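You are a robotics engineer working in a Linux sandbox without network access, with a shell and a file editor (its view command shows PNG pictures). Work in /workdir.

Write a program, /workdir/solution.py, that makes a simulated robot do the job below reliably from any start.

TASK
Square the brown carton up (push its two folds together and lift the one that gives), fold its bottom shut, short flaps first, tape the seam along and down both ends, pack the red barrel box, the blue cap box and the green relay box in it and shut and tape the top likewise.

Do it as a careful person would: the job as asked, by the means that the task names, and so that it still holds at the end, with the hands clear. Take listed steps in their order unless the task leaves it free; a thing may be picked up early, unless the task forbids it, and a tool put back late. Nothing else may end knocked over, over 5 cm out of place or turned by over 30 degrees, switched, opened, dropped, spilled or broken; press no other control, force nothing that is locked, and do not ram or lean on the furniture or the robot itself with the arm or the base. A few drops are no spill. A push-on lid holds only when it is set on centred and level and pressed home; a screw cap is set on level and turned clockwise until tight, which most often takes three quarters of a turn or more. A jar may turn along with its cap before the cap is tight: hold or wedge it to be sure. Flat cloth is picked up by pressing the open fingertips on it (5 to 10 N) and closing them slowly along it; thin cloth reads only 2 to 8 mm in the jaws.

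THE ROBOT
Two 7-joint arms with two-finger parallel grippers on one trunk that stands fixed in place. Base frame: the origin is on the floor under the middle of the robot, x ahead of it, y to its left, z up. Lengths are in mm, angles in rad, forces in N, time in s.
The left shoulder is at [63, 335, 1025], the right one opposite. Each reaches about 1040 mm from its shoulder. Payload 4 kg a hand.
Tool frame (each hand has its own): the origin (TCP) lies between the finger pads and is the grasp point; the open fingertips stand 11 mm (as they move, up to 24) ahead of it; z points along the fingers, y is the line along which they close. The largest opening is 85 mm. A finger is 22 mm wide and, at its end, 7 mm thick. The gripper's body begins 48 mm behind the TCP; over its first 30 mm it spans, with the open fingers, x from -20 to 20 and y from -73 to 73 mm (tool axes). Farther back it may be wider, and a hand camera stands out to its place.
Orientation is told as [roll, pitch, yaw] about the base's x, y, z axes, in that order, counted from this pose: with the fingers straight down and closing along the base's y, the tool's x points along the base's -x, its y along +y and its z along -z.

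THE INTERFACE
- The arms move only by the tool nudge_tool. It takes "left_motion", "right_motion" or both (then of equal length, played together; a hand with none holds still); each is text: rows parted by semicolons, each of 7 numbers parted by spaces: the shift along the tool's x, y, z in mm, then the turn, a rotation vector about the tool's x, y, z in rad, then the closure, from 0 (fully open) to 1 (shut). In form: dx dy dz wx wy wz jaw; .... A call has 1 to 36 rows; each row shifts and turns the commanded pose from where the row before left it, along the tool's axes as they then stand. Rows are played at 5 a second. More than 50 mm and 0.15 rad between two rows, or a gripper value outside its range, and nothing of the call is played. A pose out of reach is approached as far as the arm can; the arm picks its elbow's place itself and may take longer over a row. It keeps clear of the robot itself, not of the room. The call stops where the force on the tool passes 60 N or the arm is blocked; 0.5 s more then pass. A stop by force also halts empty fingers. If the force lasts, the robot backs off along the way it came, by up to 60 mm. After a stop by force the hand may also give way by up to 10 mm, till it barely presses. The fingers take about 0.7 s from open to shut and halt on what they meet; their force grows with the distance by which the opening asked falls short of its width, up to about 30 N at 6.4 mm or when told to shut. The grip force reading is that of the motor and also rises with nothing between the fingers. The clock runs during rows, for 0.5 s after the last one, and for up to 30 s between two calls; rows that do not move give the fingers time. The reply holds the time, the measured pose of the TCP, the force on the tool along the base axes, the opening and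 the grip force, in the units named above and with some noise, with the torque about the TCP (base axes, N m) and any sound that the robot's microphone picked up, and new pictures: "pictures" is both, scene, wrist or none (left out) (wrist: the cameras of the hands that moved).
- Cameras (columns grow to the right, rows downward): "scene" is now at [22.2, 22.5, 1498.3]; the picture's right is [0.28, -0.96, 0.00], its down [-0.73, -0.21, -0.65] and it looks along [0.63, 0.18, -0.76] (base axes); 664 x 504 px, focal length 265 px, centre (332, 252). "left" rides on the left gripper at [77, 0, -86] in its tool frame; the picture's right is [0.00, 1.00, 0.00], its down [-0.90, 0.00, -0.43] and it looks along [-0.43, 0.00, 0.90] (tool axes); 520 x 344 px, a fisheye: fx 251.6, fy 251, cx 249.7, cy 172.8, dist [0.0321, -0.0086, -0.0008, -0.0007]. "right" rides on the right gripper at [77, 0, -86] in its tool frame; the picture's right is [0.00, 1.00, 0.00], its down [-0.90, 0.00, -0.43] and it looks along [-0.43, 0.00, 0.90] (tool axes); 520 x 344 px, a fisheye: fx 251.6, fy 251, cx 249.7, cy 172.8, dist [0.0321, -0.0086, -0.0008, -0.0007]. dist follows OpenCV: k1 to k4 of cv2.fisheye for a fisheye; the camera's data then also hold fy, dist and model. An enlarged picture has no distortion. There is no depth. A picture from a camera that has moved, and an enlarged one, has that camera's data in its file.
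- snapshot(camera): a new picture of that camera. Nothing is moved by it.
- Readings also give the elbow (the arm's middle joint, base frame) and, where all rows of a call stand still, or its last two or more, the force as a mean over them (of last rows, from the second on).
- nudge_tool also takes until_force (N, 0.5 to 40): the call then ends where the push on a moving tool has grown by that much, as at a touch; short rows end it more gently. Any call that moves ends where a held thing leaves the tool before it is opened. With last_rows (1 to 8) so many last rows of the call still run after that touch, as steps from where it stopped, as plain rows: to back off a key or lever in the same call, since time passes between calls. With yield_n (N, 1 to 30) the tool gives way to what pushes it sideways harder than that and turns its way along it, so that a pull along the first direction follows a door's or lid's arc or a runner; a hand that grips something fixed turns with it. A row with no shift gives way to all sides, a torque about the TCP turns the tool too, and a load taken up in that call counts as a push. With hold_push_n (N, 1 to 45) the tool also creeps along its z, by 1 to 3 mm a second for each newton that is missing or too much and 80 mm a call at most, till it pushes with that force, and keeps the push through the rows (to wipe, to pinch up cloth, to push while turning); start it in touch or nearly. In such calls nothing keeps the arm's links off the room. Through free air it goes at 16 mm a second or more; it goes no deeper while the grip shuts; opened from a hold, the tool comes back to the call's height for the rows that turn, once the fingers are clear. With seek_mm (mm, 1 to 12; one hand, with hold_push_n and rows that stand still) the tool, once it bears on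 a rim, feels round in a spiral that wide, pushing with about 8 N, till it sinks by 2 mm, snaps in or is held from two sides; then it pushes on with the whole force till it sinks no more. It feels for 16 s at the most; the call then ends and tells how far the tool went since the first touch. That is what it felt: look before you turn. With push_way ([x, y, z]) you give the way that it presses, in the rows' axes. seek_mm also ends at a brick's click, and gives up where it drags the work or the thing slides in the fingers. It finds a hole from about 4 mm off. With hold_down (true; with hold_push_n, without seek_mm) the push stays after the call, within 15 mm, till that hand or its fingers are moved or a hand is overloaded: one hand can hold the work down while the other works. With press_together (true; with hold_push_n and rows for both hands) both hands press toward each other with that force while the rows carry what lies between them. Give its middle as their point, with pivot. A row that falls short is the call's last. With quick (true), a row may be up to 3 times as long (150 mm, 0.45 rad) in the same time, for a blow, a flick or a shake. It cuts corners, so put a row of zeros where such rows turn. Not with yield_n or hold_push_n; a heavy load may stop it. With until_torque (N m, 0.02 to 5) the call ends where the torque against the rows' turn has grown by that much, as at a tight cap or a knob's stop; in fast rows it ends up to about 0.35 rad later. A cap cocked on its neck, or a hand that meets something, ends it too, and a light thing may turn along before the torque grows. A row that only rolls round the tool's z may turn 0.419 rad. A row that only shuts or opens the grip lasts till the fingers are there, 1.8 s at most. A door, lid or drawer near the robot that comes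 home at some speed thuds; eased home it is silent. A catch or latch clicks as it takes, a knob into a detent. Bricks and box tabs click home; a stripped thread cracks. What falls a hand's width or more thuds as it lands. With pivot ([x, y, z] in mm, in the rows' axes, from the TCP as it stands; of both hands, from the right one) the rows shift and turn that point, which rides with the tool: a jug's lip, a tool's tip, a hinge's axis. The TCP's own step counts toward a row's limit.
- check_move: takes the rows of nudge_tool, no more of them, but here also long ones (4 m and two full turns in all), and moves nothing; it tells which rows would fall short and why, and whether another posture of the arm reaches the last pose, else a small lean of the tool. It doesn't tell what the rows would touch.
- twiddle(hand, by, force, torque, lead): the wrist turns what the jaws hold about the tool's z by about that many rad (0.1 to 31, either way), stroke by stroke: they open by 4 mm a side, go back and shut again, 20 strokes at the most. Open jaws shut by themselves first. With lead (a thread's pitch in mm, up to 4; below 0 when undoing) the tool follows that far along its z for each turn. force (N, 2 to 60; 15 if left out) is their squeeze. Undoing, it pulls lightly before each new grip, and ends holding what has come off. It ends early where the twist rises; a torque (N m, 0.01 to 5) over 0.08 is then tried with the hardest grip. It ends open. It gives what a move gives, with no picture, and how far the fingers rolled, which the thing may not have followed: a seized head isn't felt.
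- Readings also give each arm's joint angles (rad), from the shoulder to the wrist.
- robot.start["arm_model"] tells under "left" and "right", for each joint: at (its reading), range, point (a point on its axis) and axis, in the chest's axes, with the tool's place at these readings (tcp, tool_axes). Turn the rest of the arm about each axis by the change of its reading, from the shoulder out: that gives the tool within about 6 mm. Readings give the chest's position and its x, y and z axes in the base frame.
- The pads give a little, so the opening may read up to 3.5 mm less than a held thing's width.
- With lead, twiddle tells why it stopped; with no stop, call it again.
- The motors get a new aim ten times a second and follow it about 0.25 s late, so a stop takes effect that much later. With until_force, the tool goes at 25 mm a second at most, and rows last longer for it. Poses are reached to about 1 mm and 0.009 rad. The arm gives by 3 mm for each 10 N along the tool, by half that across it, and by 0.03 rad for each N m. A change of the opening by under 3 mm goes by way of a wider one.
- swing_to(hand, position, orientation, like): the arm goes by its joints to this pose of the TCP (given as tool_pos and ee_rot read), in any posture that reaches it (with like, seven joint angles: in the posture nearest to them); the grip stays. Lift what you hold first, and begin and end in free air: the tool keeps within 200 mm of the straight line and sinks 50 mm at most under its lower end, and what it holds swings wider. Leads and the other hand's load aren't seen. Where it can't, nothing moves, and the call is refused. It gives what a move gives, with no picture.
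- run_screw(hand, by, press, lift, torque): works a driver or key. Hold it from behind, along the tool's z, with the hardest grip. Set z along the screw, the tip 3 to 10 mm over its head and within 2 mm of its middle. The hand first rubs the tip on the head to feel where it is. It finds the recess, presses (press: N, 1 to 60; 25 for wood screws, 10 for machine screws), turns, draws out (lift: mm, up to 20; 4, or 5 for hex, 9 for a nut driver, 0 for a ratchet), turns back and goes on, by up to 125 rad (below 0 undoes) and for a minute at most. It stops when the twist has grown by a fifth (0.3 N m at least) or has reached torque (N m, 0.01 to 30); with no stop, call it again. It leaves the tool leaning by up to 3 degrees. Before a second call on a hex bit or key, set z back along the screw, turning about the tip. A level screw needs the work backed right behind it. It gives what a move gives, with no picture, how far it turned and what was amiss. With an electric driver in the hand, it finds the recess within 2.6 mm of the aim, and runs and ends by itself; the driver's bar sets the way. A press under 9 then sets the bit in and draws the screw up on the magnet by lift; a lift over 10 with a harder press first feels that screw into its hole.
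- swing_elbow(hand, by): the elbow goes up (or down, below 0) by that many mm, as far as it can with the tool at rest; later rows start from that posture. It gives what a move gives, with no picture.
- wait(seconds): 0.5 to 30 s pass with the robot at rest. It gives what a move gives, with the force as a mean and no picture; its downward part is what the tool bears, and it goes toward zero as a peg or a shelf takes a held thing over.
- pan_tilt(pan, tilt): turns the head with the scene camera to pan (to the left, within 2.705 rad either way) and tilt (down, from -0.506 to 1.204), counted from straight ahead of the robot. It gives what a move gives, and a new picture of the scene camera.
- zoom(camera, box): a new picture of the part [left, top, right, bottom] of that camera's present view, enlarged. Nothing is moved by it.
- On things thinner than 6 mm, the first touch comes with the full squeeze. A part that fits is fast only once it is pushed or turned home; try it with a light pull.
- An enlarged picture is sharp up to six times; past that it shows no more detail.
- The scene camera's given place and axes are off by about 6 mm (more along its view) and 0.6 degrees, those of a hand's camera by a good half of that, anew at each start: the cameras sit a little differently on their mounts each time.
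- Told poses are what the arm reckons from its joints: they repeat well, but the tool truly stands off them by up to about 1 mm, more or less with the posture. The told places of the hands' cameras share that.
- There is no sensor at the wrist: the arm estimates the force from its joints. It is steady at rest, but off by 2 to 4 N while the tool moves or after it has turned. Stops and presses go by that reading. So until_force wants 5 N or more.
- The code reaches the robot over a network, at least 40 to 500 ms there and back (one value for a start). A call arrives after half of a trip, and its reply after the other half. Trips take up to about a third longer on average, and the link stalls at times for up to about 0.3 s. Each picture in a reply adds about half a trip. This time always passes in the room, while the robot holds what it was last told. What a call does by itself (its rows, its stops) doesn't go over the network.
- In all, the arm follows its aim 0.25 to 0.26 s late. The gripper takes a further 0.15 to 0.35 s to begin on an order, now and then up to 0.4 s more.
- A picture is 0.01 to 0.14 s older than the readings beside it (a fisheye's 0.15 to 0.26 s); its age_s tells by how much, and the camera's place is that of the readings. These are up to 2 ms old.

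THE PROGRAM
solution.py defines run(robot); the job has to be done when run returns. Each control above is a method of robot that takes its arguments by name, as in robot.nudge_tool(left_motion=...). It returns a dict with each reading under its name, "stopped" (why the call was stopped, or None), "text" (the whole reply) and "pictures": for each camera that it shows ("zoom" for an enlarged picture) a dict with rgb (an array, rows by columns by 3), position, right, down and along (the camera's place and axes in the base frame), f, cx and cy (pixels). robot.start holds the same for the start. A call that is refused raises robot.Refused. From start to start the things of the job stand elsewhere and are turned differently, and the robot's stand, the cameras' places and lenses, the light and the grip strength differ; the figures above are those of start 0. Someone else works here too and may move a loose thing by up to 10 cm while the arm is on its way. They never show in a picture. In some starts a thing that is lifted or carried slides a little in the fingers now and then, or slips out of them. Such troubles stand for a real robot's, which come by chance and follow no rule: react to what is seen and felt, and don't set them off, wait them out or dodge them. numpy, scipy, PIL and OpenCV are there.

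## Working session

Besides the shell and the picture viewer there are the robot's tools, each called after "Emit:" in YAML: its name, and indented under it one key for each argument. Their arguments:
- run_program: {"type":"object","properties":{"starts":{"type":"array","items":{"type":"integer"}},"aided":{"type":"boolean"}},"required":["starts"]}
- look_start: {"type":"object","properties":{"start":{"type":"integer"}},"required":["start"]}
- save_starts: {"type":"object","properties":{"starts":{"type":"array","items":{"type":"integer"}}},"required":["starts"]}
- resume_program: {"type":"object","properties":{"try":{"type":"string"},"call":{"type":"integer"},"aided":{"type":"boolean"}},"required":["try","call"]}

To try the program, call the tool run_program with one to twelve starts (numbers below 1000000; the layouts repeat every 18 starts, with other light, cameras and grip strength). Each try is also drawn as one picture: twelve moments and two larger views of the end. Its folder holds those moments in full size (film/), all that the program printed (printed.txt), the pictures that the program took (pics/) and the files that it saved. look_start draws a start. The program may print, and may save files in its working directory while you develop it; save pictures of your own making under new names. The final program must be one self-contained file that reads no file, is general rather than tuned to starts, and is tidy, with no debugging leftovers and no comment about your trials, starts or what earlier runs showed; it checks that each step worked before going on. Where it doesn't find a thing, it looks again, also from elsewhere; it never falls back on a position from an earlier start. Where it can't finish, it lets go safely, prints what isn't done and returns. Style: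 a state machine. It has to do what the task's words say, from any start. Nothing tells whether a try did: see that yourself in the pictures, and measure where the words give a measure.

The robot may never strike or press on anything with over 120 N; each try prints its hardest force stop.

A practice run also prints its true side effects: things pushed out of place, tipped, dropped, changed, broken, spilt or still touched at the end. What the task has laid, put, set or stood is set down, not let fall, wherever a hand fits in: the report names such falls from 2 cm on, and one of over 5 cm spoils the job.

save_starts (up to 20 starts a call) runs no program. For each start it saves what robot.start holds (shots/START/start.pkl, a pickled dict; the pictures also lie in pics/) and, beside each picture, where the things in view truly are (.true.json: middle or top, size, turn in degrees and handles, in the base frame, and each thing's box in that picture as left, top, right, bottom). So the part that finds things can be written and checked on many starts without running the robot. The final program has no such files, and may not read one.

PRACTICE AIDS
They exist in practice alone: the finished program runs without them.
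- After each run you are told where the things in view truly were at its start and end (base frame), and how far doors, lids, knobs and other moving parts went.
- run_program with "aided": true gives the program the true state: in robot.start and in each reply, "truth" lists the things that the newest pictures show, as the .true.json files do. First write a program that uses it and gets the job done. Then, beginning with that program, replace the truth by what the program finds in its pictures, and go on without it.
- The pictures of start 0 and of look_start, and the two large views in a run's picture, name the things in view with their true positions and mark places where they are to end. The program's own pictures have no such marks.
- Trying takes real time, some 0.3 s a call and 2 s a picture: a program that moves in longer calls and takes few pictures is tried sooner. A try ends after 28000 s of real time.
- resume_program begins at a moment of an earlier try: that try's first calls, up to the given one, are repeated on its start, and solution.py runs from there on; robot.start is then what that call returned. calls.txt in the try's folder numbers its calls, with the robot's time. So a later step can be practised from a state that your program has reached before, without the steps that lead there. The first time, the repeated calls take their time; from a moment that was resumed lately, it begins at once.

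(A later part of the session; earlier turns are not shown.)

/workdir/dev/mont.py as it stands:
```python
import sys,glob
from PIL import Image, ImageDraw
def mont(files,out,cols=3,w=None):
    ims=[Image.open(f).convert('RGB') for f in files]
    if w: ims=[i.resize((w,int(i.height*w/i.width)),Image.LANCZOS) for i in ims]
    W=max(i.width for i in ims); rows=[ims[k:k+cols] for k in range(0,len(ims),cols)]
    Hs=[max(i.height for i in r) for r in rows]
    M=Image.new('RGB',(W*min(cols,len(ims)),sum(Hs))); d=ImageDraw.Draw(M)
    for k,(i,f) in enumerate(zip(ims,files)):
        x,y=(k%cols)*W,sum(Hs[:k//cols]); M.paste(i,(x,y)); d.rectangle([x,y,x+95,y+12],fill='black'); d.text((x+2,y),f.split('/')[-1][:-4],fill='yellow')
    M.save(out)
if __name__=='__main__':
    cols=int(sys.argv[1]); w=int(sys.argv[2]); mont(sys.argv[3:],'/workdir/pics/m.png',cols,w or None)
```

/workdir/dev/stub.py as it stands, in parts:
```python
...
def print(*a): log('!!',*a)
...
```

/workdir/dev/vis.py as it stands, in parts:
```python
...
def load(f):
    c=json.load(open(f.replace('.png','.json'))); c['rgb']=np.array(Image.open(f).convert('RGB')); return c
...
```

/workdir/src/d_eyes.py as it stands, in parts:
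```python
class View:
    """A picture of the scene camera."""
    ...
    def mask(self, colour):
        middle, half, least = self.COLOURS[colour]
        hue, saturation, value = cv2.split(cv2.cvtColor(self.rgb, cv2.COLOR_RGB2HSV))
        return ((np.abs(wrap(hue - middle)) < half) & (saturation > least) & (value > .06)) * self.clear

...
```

```bash
cd /workdir && cat dev/stub.py dev/main.py dev/build.sh dev/show.sh
```

```text
import builtins, pickle
_log=open('log.txt','w'); _tr=open('trace.txt','w')
def log(*a): builtins.print(*a,file=_log,flush=True)
def print(*a): log('!!',*a)
np.set_printoptions(precision=1,suppress=True,linewidth=200)
_call=Rig.call; TRUTH={}; NC=[0]; SAVED=[]; INHAND={}; LAST={}
NAMES={'red':'red barrel box','blue':'blue cap box','green':'green relay box','orange and red':'red tape gun'}
I=lambda v:','.join('%d'%round(x) for x in v)
def call(s,control,**kw):
    o=_call(s,control,**kw); NC[0]+=1
    if 'truth' in o:
        TRUTH.clear()
        for t in o['truth']: TRUTH[t['name'].replace('brown carton ','')]=t
    if 'left_elbow' in o:
        builtins.print(NC[0],control,'t%.0f'%o['time_s'],*['%s p%s q%s sw%.0f F%s w%.0f|'%(h[0],I(s.measured(h,0).p),I(s.joints(h)*100),s.arms[h].swivel(s.joints(h)),I(s.force(h)),s.width(h)) for h in HANDS],o.get('heard',''),file=_tr,flush=True)
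        for h in HANDS:
            if not s.held[h]: INHAND.pop(h,None); continue
            m=s.measured(h,0); c=[(np.linalg.norm(vec(*TRUTH[n]['centre'])-m.p),n) for n in NAMES.values() if n in TRUTH]
            if h not in INHAND and c and min(c)[0]<90: INHAND[h]=[min(c)[1],np.full(3,999)]
            if h in INHAND and INHAND[h][0] in TRUTH:
                t=TRUTH[INHAND[h][0]]; d=(GUN_HAND if h=='right' else np.eye(3))@m.R.T@(t['centre']-m.p)+(GUN_GRIP if h=='right' else 0)
                if np.linalg.norm(((d-INHAND[h][1])*(1,0,1)))>4: log('  inhand',t['name'][:9],I(d),'tilt',t.get('tilt'),'call',NC[0],'t%.0f'%o['time_s'],'w%.0f'%s.width(h),'grip',o[h+'_finger_force']); INHAND[h][1]=d
    if o.get('stopped') and (any(s.held.values()) and 'left hand' not in o['stopped'] or 'left the tool' not in o['stopped']): log('  STOP',NC[0],o['stopped'][:90])
    return o
Rig.call=call
def true(c):
    T=TRUTH
    try:
        if not isinstance(c,Carton): t=T[NAMES[c.colour]]; return c._replace(place=vec(*t['centre'][:2],TABLE),yaw=c.yaw+wrap(t['yaw']-c.yaw))
        if c.stance=='lying': t=T['brown carton']; return c._replace(place=vec(*t['centre'][:2],TABLE),yaw=t['yaw']+180)
        m=(vec(*T['brown carton']['centre'])+T['back wall']['centre'])/2; m[2]=TABLE
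        if c.stance=='on end': return c._replace(place=m)
        v=vec(*T['brown carton']['centre'])-T['back wall']['centre']; yaw=c.yaw+wrap(T['brown carton']['yaw']-c.yaw,180)
        return c._replace(place=m,yaw=yaw,shear=wrap(yaw+90-np.degrees(np.arctan2(v[1],v[0])),180))
    except KeyError: return None
_measure=Eyes.measure
def measure(s,g,free=()):
    r,m=_measure(s,g,free); t=true(r)
    log('  see',getattr(r,'stance',r.colour)[:6],I([*r.place[:2],*r[r._fields.index('yaw'):]]),'m%.2f'%m,'' if t is None else 'err '+I([*(r.place-t.place)[:2],r.yaw-t.yaw]+([r.shear-t.shear] if 'shear' in free else []))); return r,m
Eyes.measure=measure
_cal=Eyes.calibrate
def cal(s,S): _cal(s,S); log('  cal',len(S),s.offset,'edge',s.table_edge())
Eyes.calibrate=cal
def note(s,tag):
    g=s.rig; out=[]
    for n,t in sorted(TRUTH.items()):
        if 'now' in t and abs(t['now'])>2.5 and abs(t['now']-90)>2.5 and n not in('right wall','back wall'): out.append(''.join(w[0] for w in n.split()).upper().replace('BF','b').replace('TF','t')+'=%.0f'%t['now'])
        elif n=='brown carton': out.insert(0,'C%s y%g t%s'%(I(t['centre']),t['yaw'],t.get('tilt')))
    log(' ',tag,*['%s e%s F%s|'%(h[0],I(g.lag(h)),I(g.force(h))) for h in HANDS],*out,''.join(w[0] for w in g.heard[LAST.get('n',0):])); LAST['n']=len(g.heard)
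def state(s,job,state):
    log('==',state.__name__,'call',NC[0],'t=%.0f'%s.rig.reply['time_s']); LAST['state']=state.__name__
    d={k:v for k,v in vars(job).items() if k not in('rig','eyes')}; e={k:v for k,v in vars(s).items() if k not in('rig','scene')}
    with np.printoptions(precision=4,threshold=10**9): SAVED.append((NC[0],state.__name__,repr((d,e,s.rig.held,{h:s.rig.aim[h].jaw for h in HANDS}))))
    pickle.dump(SAVED,open('saved.pkl','wb'))
Eyes.note=note; Eyes.state=state


def run(robot):
    job=Job(robot); state=job.survey
    if RESUME:
        n,name,r=pickle.loads(RESUME); NC[0]=n; d,e,job.rig.held,jaw=eval(r,dict(vars(np),**globals())); vars(job).update(d); vars(job.eyes).update(e); state=getattr(job,name); job.eyes.turn_head(0,.9)
        for h in HANDS: job.rig.aim[h]=job.rig.aim[h].gripping(jaw[h])
    job.run(state)
#!/bin/bash
# build.sh [RUN STATE [nth]] : development build, optionally resuming at a saved state
cd /workdir; cat src/a_base.py src/b_rig.py src/c_model.py src/d_eyes.py dev/stub.py src/e_job.py dev/main.py > solution.py
python3 - "$@" <<'PY'
import sys,glob,pickle
r=None
if len(sys.argv)>2:
    d=glob.glob('runs/%s*'%sys.argv[1])[0]; S=[s for s in pickle.load(open(d+'/saved.pkl','rb')) if s[1]==sys.argv[2]][int(sys.argv[3]) if len(sys.argv)>3 else 0]; r=pickle.dumps(S); print(d,'call',S[0])
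open('solution.py','a').write('RESUME=%r\n'%r)
PY
#!/bin/bash
# usage: show.sh cols width pattern
cd /workdir; date; D=$(ls -d runs/*|tail -1); cat $D/log.txt | sed -E 's/ (RW|BW)=[-0-9.]+//g; s/ [BFLR][bt]=-?[01](\.[0-9])?\b//g; s/ +/ /g; s/M\[[^]]*\]//g; s/\[\(.front.*//'; [ -n "$1" ] && python3 dev/mont.py $1 $2 $(ls $D/pics/*${3}.png | tail -${4:-12})
```

```bash
cd /workdir && cat dev/sim.py
```

```text
"""offline kinematic run of the job on all layouts: python3 dev/sim.py [layouts]"""
import sys,os,pickle,json,glob,traceback,numpy as np
os.chdir('/tmp'); W='/workdir/'
ns={}
for f in ('src/a_base.py','src/b_rig.py','src/c_model.py','src/d_eyes.py','dev/stub.py','src/e_job.py'): exec(compile(open(W+f).read(),W+f,'exec'),ns)
globals().update({k:v for k,v in ns.items() if not k.startswith('__')})
def layout(s):
    T={}
    for f in glob.glob(W+f'shots/{s}/pics/*.true.json'):
        d=json.load(open(f)); d=d if isinstance(d,list) else d.get('things',d)
        for t in d: T[t['name']]=t
    T.setdefault('brown carton',dict(centre=[500,50,742],yaw=-90))
    g={0:(609,-331),1:(509,-331),8:(509,-331),15:(609,-381),16:(559,-381)}.get(s)
    if g: T['red tape gun']=dict(centre=[*g,769],yaw=10)
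    T.setdefault('leaflet',dict(centre=[T['red tape gun']['centre'][0]+285,-60,873],yaw=-85))
    return T
BODY=np.array([(0,0,10,15),(0,45,-50,28),(0,-45,-50,28),(82,0,-100,22),(-42,0,-104,20),(0,0,-130,42),(0,0,-220,42),(0,0,-309,48)],float)
def where():
    f=sys._getframe()
    while 'e_job' not in f.f_code.co_filename: f=f.f_back
    return str(f.f_lineno)
class Fake:
    class Refused(Exception): pass
    def __init__(s,n):
        s.o=pickle.load(open(W+f'shots/{n}/start.pkl','rb')); s.start=dict(s.o); s.LAYOUT=layout(n); s.A={h:Arm(h,s.o) for h in HANDS}
        s.q={h:np.array(s.o[h+'_joint angles']) for h in HANDS}; s.P={h:Pose(np.array(s.o[h+'_tool_pos']),Rotation.from_euler('xyz',s.o[h+'_ee_rot']).as_matrix()@NEUTRAL,0) for h in HANDS}; s.m={}; s.state=''; s.ne=0
    def out(s):
        for h in HANDS: s.o[h+'_tool_pos']=list(s.P[h].p); s.o[h+'_ee_rot']=list(Rotation.from_matrix(s.P[h].R@NEUTRAL).as_euler('xyz')); s.o[h+'_joint angles']=list(s.q[h])
        return dict(s.o,stopped=None,text='heard: snap',time_s=0)
    def rec(s,k,v):
        if v<s.m.get(k,(1e9,))[0]: s.m[k]=(v,s.state+':'+where())
    def check(s):
        B={}; T=s.LAYOUT; g=np.array(T['red tape gun']['centre'])
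        for h in HANDS:
            p,R,P,_=s.A[h].forward(s.q[h]); B[h]=np.vstack([np.c_[p+BODY[:,:3]@R.T,BODY[:,3]],np.c_[np.linspace(P[5],P[3],6),np.full(6,48)]])
            s.rec('j6'+h[0],s.q[h][5]*100); [s.rec('lim%d%s'%(i+1,h[0]),100*(s.A[h].limits[1][i]-abs(s.q[h][i]))) for i in (4,5,6)]; s.rec('far',733-s.A[h].stretch(Pose(p,R,0))); s.rec('near',s.A[h].stretch(Pose(p,R,0))-243)
            s.rec('table',(B[h][3:,2]-B[h][3:,3]-TABLE).min())
        s.rec('gap',(np.linalg.norm(B['left'][:,None,:3]-B['right'][:,:3],axis=2)-B['left'][:,None,3]-B['right'][:,3]).min())
        s.rec('wall',(g[1]+916-B['left'][:,1]-B['left'][:,3]).min()); A=np.vstack(list(B.values()))
        if s.job.rig.held['right']: G=R@GUN_HAND.T; A=np.vstack([A,np.r_[p+G@(GUN_ROLL-GUN_GRIP),58],np.r_[p+G@(vec(-145,-17,0)-GUN_GRIP),15]]); s.rec('handle_x',A[-1,0])
        L=(A[:,:3]-T['leaflet']['centre'])@turn(UP,T['leaflet']['yaw']+90); u=np.clip((L[:,0]+97)*.451+(L[:,2]+133)*.892,0,297)
        s.rec('leaf',(np.linalg.norm(L-np.c_[u*.451-97,np.clip(L[:,1],-210,210),u*.892-133],axis=1)-A[:,3]).min())
    def nudge_tool(s,**kw):
        rows={h:[np.array(r.split(),float) for r in kw[h+'_motion'].split(';')] for h in HANDS if h+'_motion' in kw}
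        for i in range(len(list(rows.values())[0])):
            for h in rows:
                r=rows[h][i]; p,R,_=s.P[h]; assert np.linalg.norm(r[:3])<=50 and np.linalg.norm(r[3:6])<=.15
                s.P[h]=Pose(p+R@r[:3],R@Rotation.from_rotvec(r[3:6]).as_matrix(),0); s.q[h]=s.A[h].follow(s.q[h],s.P[h])
            s.check()
        return s.out()
    def swing_to(s,hand,position,orientation,like):
        s.P[hand]=Pose(np.array(position),Rotation.from_euler('xyz',orientation).as_matrix()@NEUTRAL,0); q=s.A[hand].follow(np.array(like),s.P[hand]); assert q is not None,'swing'
        for x in np.linspace(s.q[hand],q,8): s.q[hand]=x; s.check()
        return s.out()
    def swing_elbow(s,hand,by):
        s.ne+=1; q=s.A[hand].posture(s.P[hand])
        if s.q[hand][5]<0: q[4:]=np.radians(wrap(np.degrees(q[4:])*(1,-1,1)+(180,0,180)))
        q=s.A[hand].follow(.75*q+.25*s.q[hand],s.P[hand])
        if q is not None: s.q[hand]=q
        return s.out()
    def __getattr__(s,n): return lambda **kw: s.out()
class FakeEyes(Eyes):
    def turn_head(s,*a): s.scene={'position':vec(25,0,1495)}
    def sight_tips(s,h): return None
    def calibrate(s,S): pass
    def table_edge(s): return s.rig.robot.LAYOUT['red tape gun']['centre'][0]-214
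    def state(s,job,state): s.rig.robot.state=state.__name__
    def note(s,t): pass
    def __getattr__(s,n): return lambda *a,**k: FAKE[n]
    def measure(s,g,free=()):
        c=g[0]; T=s.rig.robot.LAYOUT
        if not isinstance(c,Carton): t=T.get(NAMES[c.colour]); return c._replace(place=vec(*t['centre'][:2],TABLE),yaw=t['yaw']),0
        if c.stance=='lying':
            t=T['brown carton']; n=vars(s)['n']=vars(s).get('n',0)+1
            return (c._replace(place=vec(*t['centre'][:2],TABLE),yaw=t['yaw']+180) if n<=3 else c._replace(place=s.rig.robot.job.turning_spot,yaw=90)),0
        return c,0
FAKE={}
def _p(*a): raise
ns['Eyes']=FakeEyes; ns['print']=_p; _lag=Rig.lag; Rig.lag=lambda s,h:_lag(s,h)+3*SIDE[h]*LEFT
Rig.width=lambda s,h: s.held[h] or 4 if hasattr(s,'held') else 85
def one(n):
    f=Fake(n); TRUTH.clear(); NC[0]=0; job=f.job=Job(f); msg=''
    try: job.run(job.survey)
    except Exception as e: msg='FAIL %s %s line %s'%(f.state,e,[t.lineno for t in traceback.extract_tb(e.__traceback__) if 'e_job' in t.filename][1:])
    lim=dict(j6l=5,j6r=5,far=10,near=10,table=40,gap=18,wall=30,leaf=20,handle_x=60)
    return '%d n%d/%d %s '%(n,NC[0],f.ne,msg)+' '.join('%s=%.0f(%s)'%(k,*v) for k,v in f.m.items() if v[0]<lim.get(k,8))
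if __name__=='__main__':
    import multiprocessing as mp
    for r in mp.Pool(2).imap(one,[int(a) for a in sys.argv[1:]] or range(18)): print(r,flush=True)
```

```bash
cd /workdir && sed -i "s/if not k.startswith('__')})/if not k.startswith('__') and k!='print'})/" dev/sim.py && export OMP_NUM_THREADS=1 OPENBLAS_NUM_THREADS=1 && time python3 dev/sim.py 2>&1 | tail -30
```

```text
0 n338/13  near=10(tape:327) gap=-6(fold_long:258) leaf=7(tape:314)
1 n331/9  lim6r=8(turn_over:353) gap=-6(fold_long:258) leaf=-8(tape:314) handle_x=41(tape:327)
2 n336/12  near=10(tape:327) gap=-5(fold_long:258)
3 n336/11  gap=-5(fold_long:258) leaf=8(tape:314)
4 n336/11  gap=-6(fold_long:258) leaf=1(tape:314)
5 n332/9  lim6r=4(tape:336) gap=-6(fold_long:258) leaf=17(tape:314) handle_x=41(tape:327)
6 n334/11  gap=-6(fold_long:258) leaf=-0(tape:314)
7 n330/8  j6l=2(fold_long:264) near=10(turn_over:72) lim6r=0(tape:336) gap=-5(fold_long:258) handle_x=8(tape:327)
8 n21/0 FAIL square the carton has moved line [44, 134, 73] gap=11(survey:86) wall=27(survey:60)
9 n336/11  gap=-6(fold_long:258)
10 n101/6 FAIL turn_to_tape a pose is out of reach of the left arm line [44, 240, 236, 200] far=0(turn_to_tape:200)
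11 n336/12  near=9(tape:327) gap=-6(fold_long:258) leaf=14(tape:314)
12 n334/10  gap=-5(fold_long:258)
13 n328/8  gap=-5(fold_long:258) leaf=-0(tape:314)
14 n332/9  j6l=2(fold_long:264) lim6r=0(tape:336) gap=-6(fold_long:258) leaf=-1(tape:314) handle_x=8(tape:327)
15 n336/12  gap=-5(fold_long:258) leaf=10(tape:314)
16 n332/10  gap=-6(fold_long:258) leaf=15(tape:314)
17 n334/10  gap=-6(fold_long:258) leaf=18(tape:314)
real	0m33.754s
user	1m4.265s
sys	0m0.265s
```

```bash
cd /workdir && dev/build.sh && python3 -c "import ast;ast.parse(open('solution.py').read())" && echo ok
```

```text
ok
```

Emit:
run_program:
  starts: [3]
  aided: true

```text
start 3: the program ran to its end; ended at 516 s after 195 calls; force stops 0; side effects: none; picture: runs/045_start3/film.png
truly, at the start (base frame, mm): brown carton middle [538.0, 5.0, 742.0], turned -93.0 degrees; red barrel box middle [413.0, 304.0, 755.0], turned -98.0 degrees; brown carton inside top [496.0, 7.0, 818.0], turned -93.0 degrees; blue cap box middle [616.0, 315.0, 758.0], turned 71.0 degrees; green relay box middle [580.0, 183.0, 756.0], turned -177.0 degrees; brown carton back wall middle [530.0, -145.0, 751.0], turned to 178.0 degrees (shut 90.0, open 0.0); brown carton back top flap middle [617.0, -149.0, 751.0], turned to 0.0 degrees (shut 90.0, open 0.0); brown carton back bottom flap middle [444.0, -141.0, 751.0], turned to 0.0 degrees (shut 90.0, open 0.0); brown carton left wall middle [540.0, 40.0, 748.0], turned to 2.0 degrees (shut 90.0, open 0.0); brown carton front top flap middle [624.0, 1.0, 742.0], turned to 0.0 degrees (shut 90.0, open 0.0); brown carton front bottom flap middle [452.0, 9.0, 742.0], turned to 0.0 degrees (shut 90.0, open 0.0); brown carton left top flap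 middle [622.0, 36.0, 748.0], turned to 0.0 degrees (shut 90.0, open 0.0); brown carton left bottom flap middle [457.0, 44.0, 748.0], turned to 0.0 degrees (shut 90.0, open 0.0); leaflet middle [857.0, -103.0, 873.0], turned -84.0 degrees; red tape gun middle [559.0, -431.0, 769.0], turned 10.0 degrees
truly, at the end (base frame, mm): brown carton middle [474.0, -8.0, 864.0], turned -174.0 degrees; red barrel box middle [413.0, 304.0, 755.0], turned -98.0 degrees; brown carton inside top [482.0, -84.0, 906.0], turned -174.0 degrees; blue cap box middle [616.0, 315.0, 758.0], turned 71.0 degrees; green relay box middle [580.0, 183.0, 756.0], turned -177.0 degrees; brown carton back bottom flap middle [486.0, -161.0, 950.0], turned to -0.0 degrees (shut 90.0, open 0.0); brown carton right bottom flap middle [407.0, -94.0, 904.0], turned to 95.8 degrees (shut 90.0, open 0.0); brown carton front bottom flap middle [474.0, -8.0, 950.0], turned to -0.5 degrees (shut 90.0, open 0.0); brown carton left bottom flap middle [553.0, -75.0, 908.0], turned to 90.6 degrees (shut 90.0, open 0.0); brown carton back wall middle [486.0, -161.0, 864.0], turned to 92.0 degrees (shut 90.0, open 0.0); brown carton right wall middle [369.0, -97.0, 864.0], turned to 88.0 degrees (shut 90.0, open 0.0); brown carton left wall middle [591.0, -72.0, 864.0], turned to 88.0 degrees (shut 90.0, open 0.0); brown carton back top flap middle [486.0, -161.0, 778.0], turned to 1.2 degrees (shut 90.0, open 0.0); brown carton right top flap middle [369.0, -97.0, 782.0], turned to 0.0 degrees (shut 90.0, open 0.0); narrow-bore barrel middle [635.0, -720.0, 752.0], turned -50.0 degrees; brown carton front top flap middle [474.0, -8.0, 778.0], turned to 0.1 degrees (shut 90.0, open 0.0)
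truly, parts that move: brown carton back wall turns from 90 (shut) to 0 (open) degrees: 178 at the start, 45 to 178 on the way, 92 at the end; brown carton back top flap turns from 90 (shut) to 0 (open) degrees: 0 at the start, 0 to 1.8 on the way, 1.2 at the end; brown carton back bottom flap turns from 90 (shut) to 0 (open) degrees: 0 at the start, -3 to 0.3 on the way, -0 at the end; brown carton left wall turns from 90 (shut) to 0 (open) degrees: 2 at the start, 2 to 135 on the way, 88 at the end; brown carton front top flap turns from 90 (shut) to 0 (open) degrees: 0 at the start, 0 to 0.8 on the way, 0.1 at the end; brown carton front bottom flap turns from 90 (shut) to 0 (open) degrees: 0 at the start, -1.5 to 0.2 on the way, -0.5 at the end; brown carton left top flap turns from 90 (shut) to 0 (open) degrees: 0 at the start, 0 to 0 on the way, 0 at the end; brown carton left bottom flap turns from 90 (shut) to 0 (open) degrees: 0 at the start, -0.2 to 149.6 on the way, 90.6 at the end
```

```bash
cd /workdir && dev/show.sh
```

```text
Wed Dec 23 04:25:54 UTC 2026
== survey call 0 t=0
 see lying 537,5,87,88,0,0 m0.02 err -1,0,0
 cal 6 [ 1.1 -0.1 3.8 0.1 0.1 0.1] edge 350.0
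 see orange 563,-427,10,0 m0.19 err 4,4,0
 see orange 563,-427,10,0 m0.18 err 4,4,0
== lay_out call 27 t=52
 see lying 537,5,88,88,0,0 m0.03 err -1,0,1
 see lying 537,6,88,88,0,0 m0.02 err -1,1,1
== lay_out call 36 t=76
 see lying 510,-49,90,88,0,0 m0.02 err -2,-1,0
== square call 44 t=97
 see lying 512,-48,91,91,0,0 m0.02 err 0,0,1,0
 see lying 512,-48,91,91,0,0 m0.01 err 0,0,1
 see lying 515,-47,90,2,0,0 m0.02 err 2,-1,-1
 turned l e0,6,0 F2,11,-3| r e1,-6,-2 F4,-11,0| C441,-49,876 y-86 t90 LW=86 
== true_up call 79 t=188
 see invert 519,-54,102,29,0,0 m0.05 err 4,-2,1,1
 see invert 518,-53,102,29,0,0 m0.04 err 3,-2,1
== true_up call 97 t=235
 see invert 512,-50,95,4,0,0 m0.06 err 5,-1,4,3
 see invert 511,-51,94,4,0,0 m0.04 err 4,-2,3
== true_up call 113 t=277
 see invert 509,-50,90,0,0,0 m0.06 err 5,-1,4,4
== fold_short call 116 t=282
 see invert 509,-50,90,0,0,0 m0.06 err 5,-1,4,4
 see invert 509,-50,90,0,0,0 m0.06 err 5,-1,4
 folded l e0,-2,3 F5,-5,1| r e0,3,2 F1,3,5| C428,-49,864 y-93 t90 Lb=149 Rb=148 
 see invert 508,-52,89,0,20,0 m0.06 err 4,-1,2
!! fold_short: the short flaps are not folded
== fold_short call 133 t=339
 see invert 513,-58,93,7,0,0 m0.12 err 9,-7,6,9
 see invert 512,-58,93,7,0,0 m0.12 err 8,-8,6
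 folded l e0,-1,0 F4,-4,-1| r e0,2,2 F1,3,7| C428,-49,864 y-93 t90 Bb=-3 Lb=145 Rb=157 
 see invert 514,-57,94,7,92,0 m0.08 err 7,-4,7
== turn_to_tape call 150 t=396
 see invert 511,-55,91,3,92,0 m0.07 err 5,-2,4,4
 see invert 509,-53,92,3,92,0 m0.06 err 2,0,5
== fold_long call 162 t=426
 see invert 481,-83,5,0,92,0 m0.13 err 1,1,-1,-2
 see invert 790,-685,-73,-107,92,0 m0.00 err 310,-601,-79,-108
 see invert 779,-700,-44,-107,92,0 m0.99 err 299,-615,-50
!! fold_long: the carton has moved
== fold_long call 173 t=452
 see invert 790,-685,-73,-107,92,0 m0.00 err 310,-601,-79,-108
 see invert 777,-698,-44,-107,92,0 m0.99 err 297,-614,-50
!! fold_long: the carton has moved
== fold_long call 184 t=484
 see invert 790,-685,-73,-107,92,0 m0.00 err 310,-601,-79,-108
 see invert 777,-700,-44,-107,92,0 m0.99 err 297,-616,-50
!! fold_long: the carton has moved
```

```bash
cd /workdir && ls runs/045_start3/pics/*.png | wc -l; ls runs/045_start3/pics | head -60 | tr '\n' ' '; cat dev/mont.py; python3 dev/mont.py 4 400 $(ls runs/045_start3/pics/*zoom*.png | sed -n '8p;15,17p;20p;22,28p')
```

```text
41
000_left.json 000_left.png 000_right.json 000_right.png 000_scene.json 000_scene.png 007_scene.json 007_scene.png 008_zoom.json 008_zoom.png 014_zoom.json 014_zoom.png 015_zoom.json 015_zoom.png 019_zoom.json 019_zoom.png 020_zoom.json 020_zoom.png 024_zoom.json 024_zoom.png 025_zoom.json 025_zoom.png 031_zoom.json 031_zoom.png 032_scene.json 032_scene.png 033_zoom.json 033_zoom.png 034_zoom.json 034_zoom.png 042_zoom.json 042_zoom.png 055_zoom.json 055_zoom.png 056_zoom.json 056_zoom.png 064_zoom.json 064_zoom.png 074_zoom.json 074_zoom.png 105_zoom.json 105_zoom.png 112_zoom.json 112_zoom.png 123_zoom.json 123_zoom.png 130_zoom.json 130_zoom.png 142_zoom.json 142_zoom.png 143_zoom.json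 143_zoom.png 150_zoom.json 150_zoom.png 162_zoom.json 162_zoom.png 163_zoom.json 163_zoom.png 170_zoom.json 170_zoom.png import sys,glob
from PIL import Image, ImageDraw
def mont(files,out,cols=3,w=None):
    ims=[Image.open(f).convert('RGB') for f in files]
    if w: ims=[i.resize((w,int(i.height*w/i.width)),Image.LANCZOS) for i in ims]
    W=max(i.width for i in ims); rows=[ims[k:k+cols] for k in range(0,len(ims),cols)]
    Hs=[max(i.height for i in r) for r in rows]
    M=Image.new('RGB',(W*min(cols,len(ims)),sum(Hs))); d=ImageDraw.Draw(M)
    for k,(i,f) in enumerate(zip(ims,files)):
        x,y=(k%cols)*W,sum(Hs[:k//cols]); M.paste(i,(x,y)); d.rectangle([x,y,x+95,y+12],fill='black'); d.text((x+2,y),f.split('/')[-1][:-4],fill='yellow')
    M.save(out)
if __name__=='__main__':
    cols=int(sys.argv[1]); w=int(sys.argv[2]); mont(sys.argv[3:],'/workdir/pics/m.png',cols,w or None)
```

View /workdir/pics/m.png

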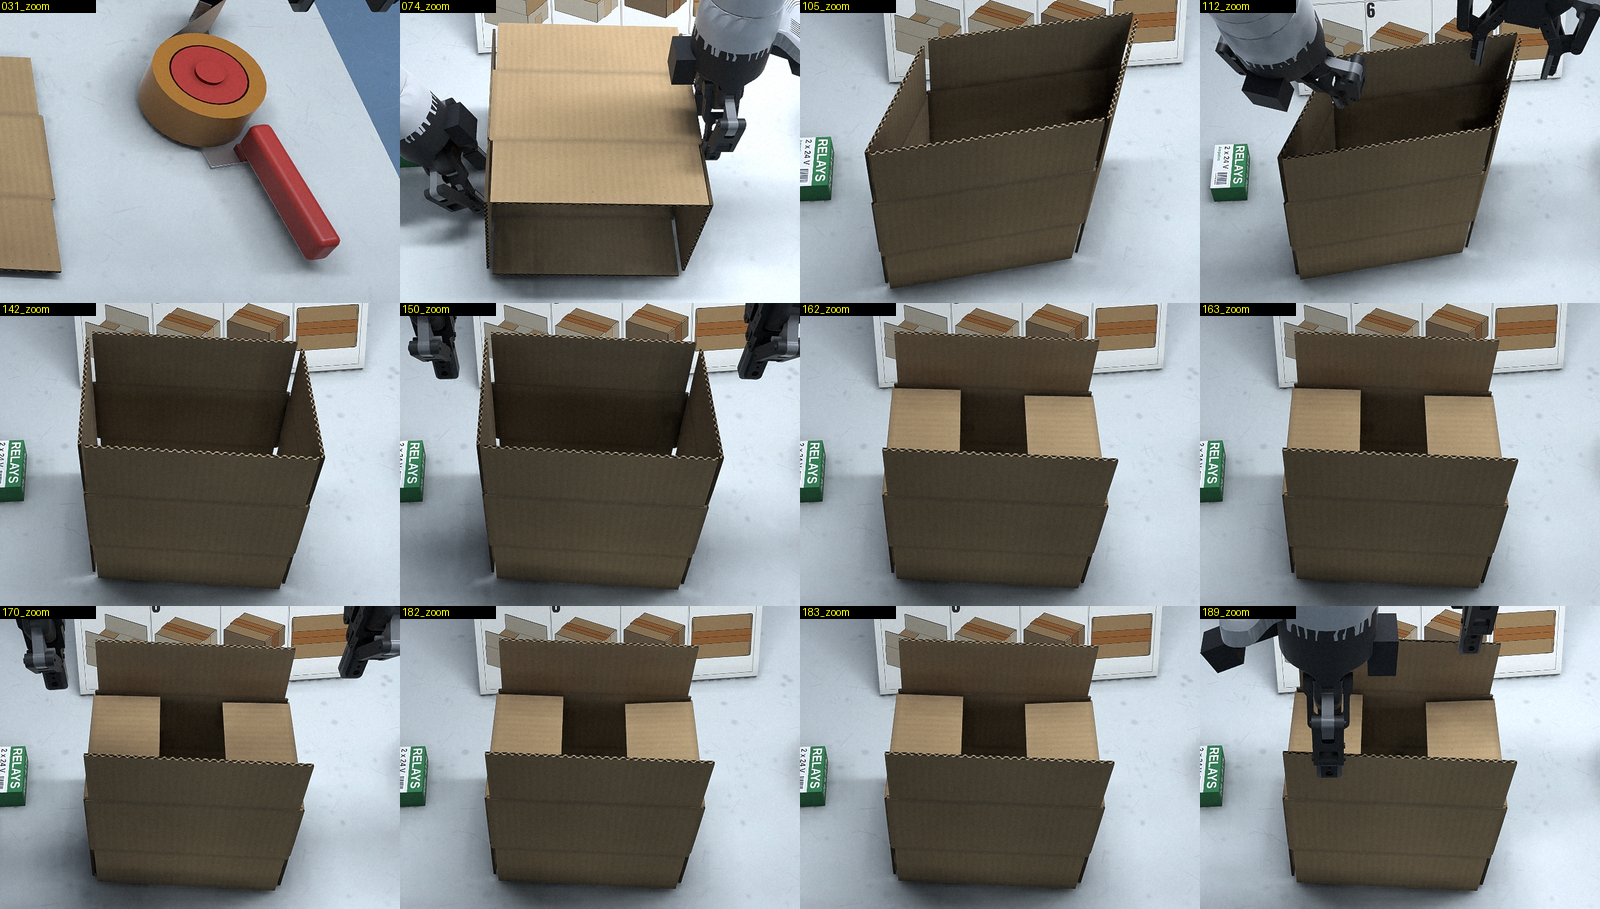

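```bash
cd /workdir && cat > dev/t_mask.py <<'EOF'
import sys,json,glob,numpy as np
from PIL import Image
for f in ('a_base','b_rig','c_model','d_eyes'): exec(open(f'/workdir/src/{f}.py').read())
def pic(f):
    d=json.load(open(f[:-3]+'json')); d['rgb']=np.array(Image.open(f).convert('RGB')); return d
D='/workdir/runs/045_start3/pics/'
s=pic(D+'007_scene.png'); print({k:v for k,v in s.items() if k!='rgb'}); level=s['rgb'].min(axis=2); white=np.median(s['rgb'][level>=np.percentile(level,85)],axis=0)
out=[]
for f,c in (('007_scene','brown'),('031_zoom','orange and red'),('162_zoom','brown')):
    p=pic(D+f+'.png'); v=View(p,white,np.zeros(6)); m=v.mask(c); im=p['rgb'].copy(); im[m>0]=im[m>0]*.5+(0,120,0); out.append(im)
Image.fromarray(np.hstack(out)).resize((1500,380)).save('/workdir/pics/m.png')
EOF
python3 dev/t_mask.py
```

```text
{'position': [23.0, -0.1, 1495.1], 'right': [-0.0008, -1.0, 0.0], 'down': [-0.7843, 0.0006, -0.6204], 'along': [0.6204, -0.0005, -0.7843], 'f': 319.4, 'cx': 332.0, 'cy': 252.0, 'age_s': 0.116}
```

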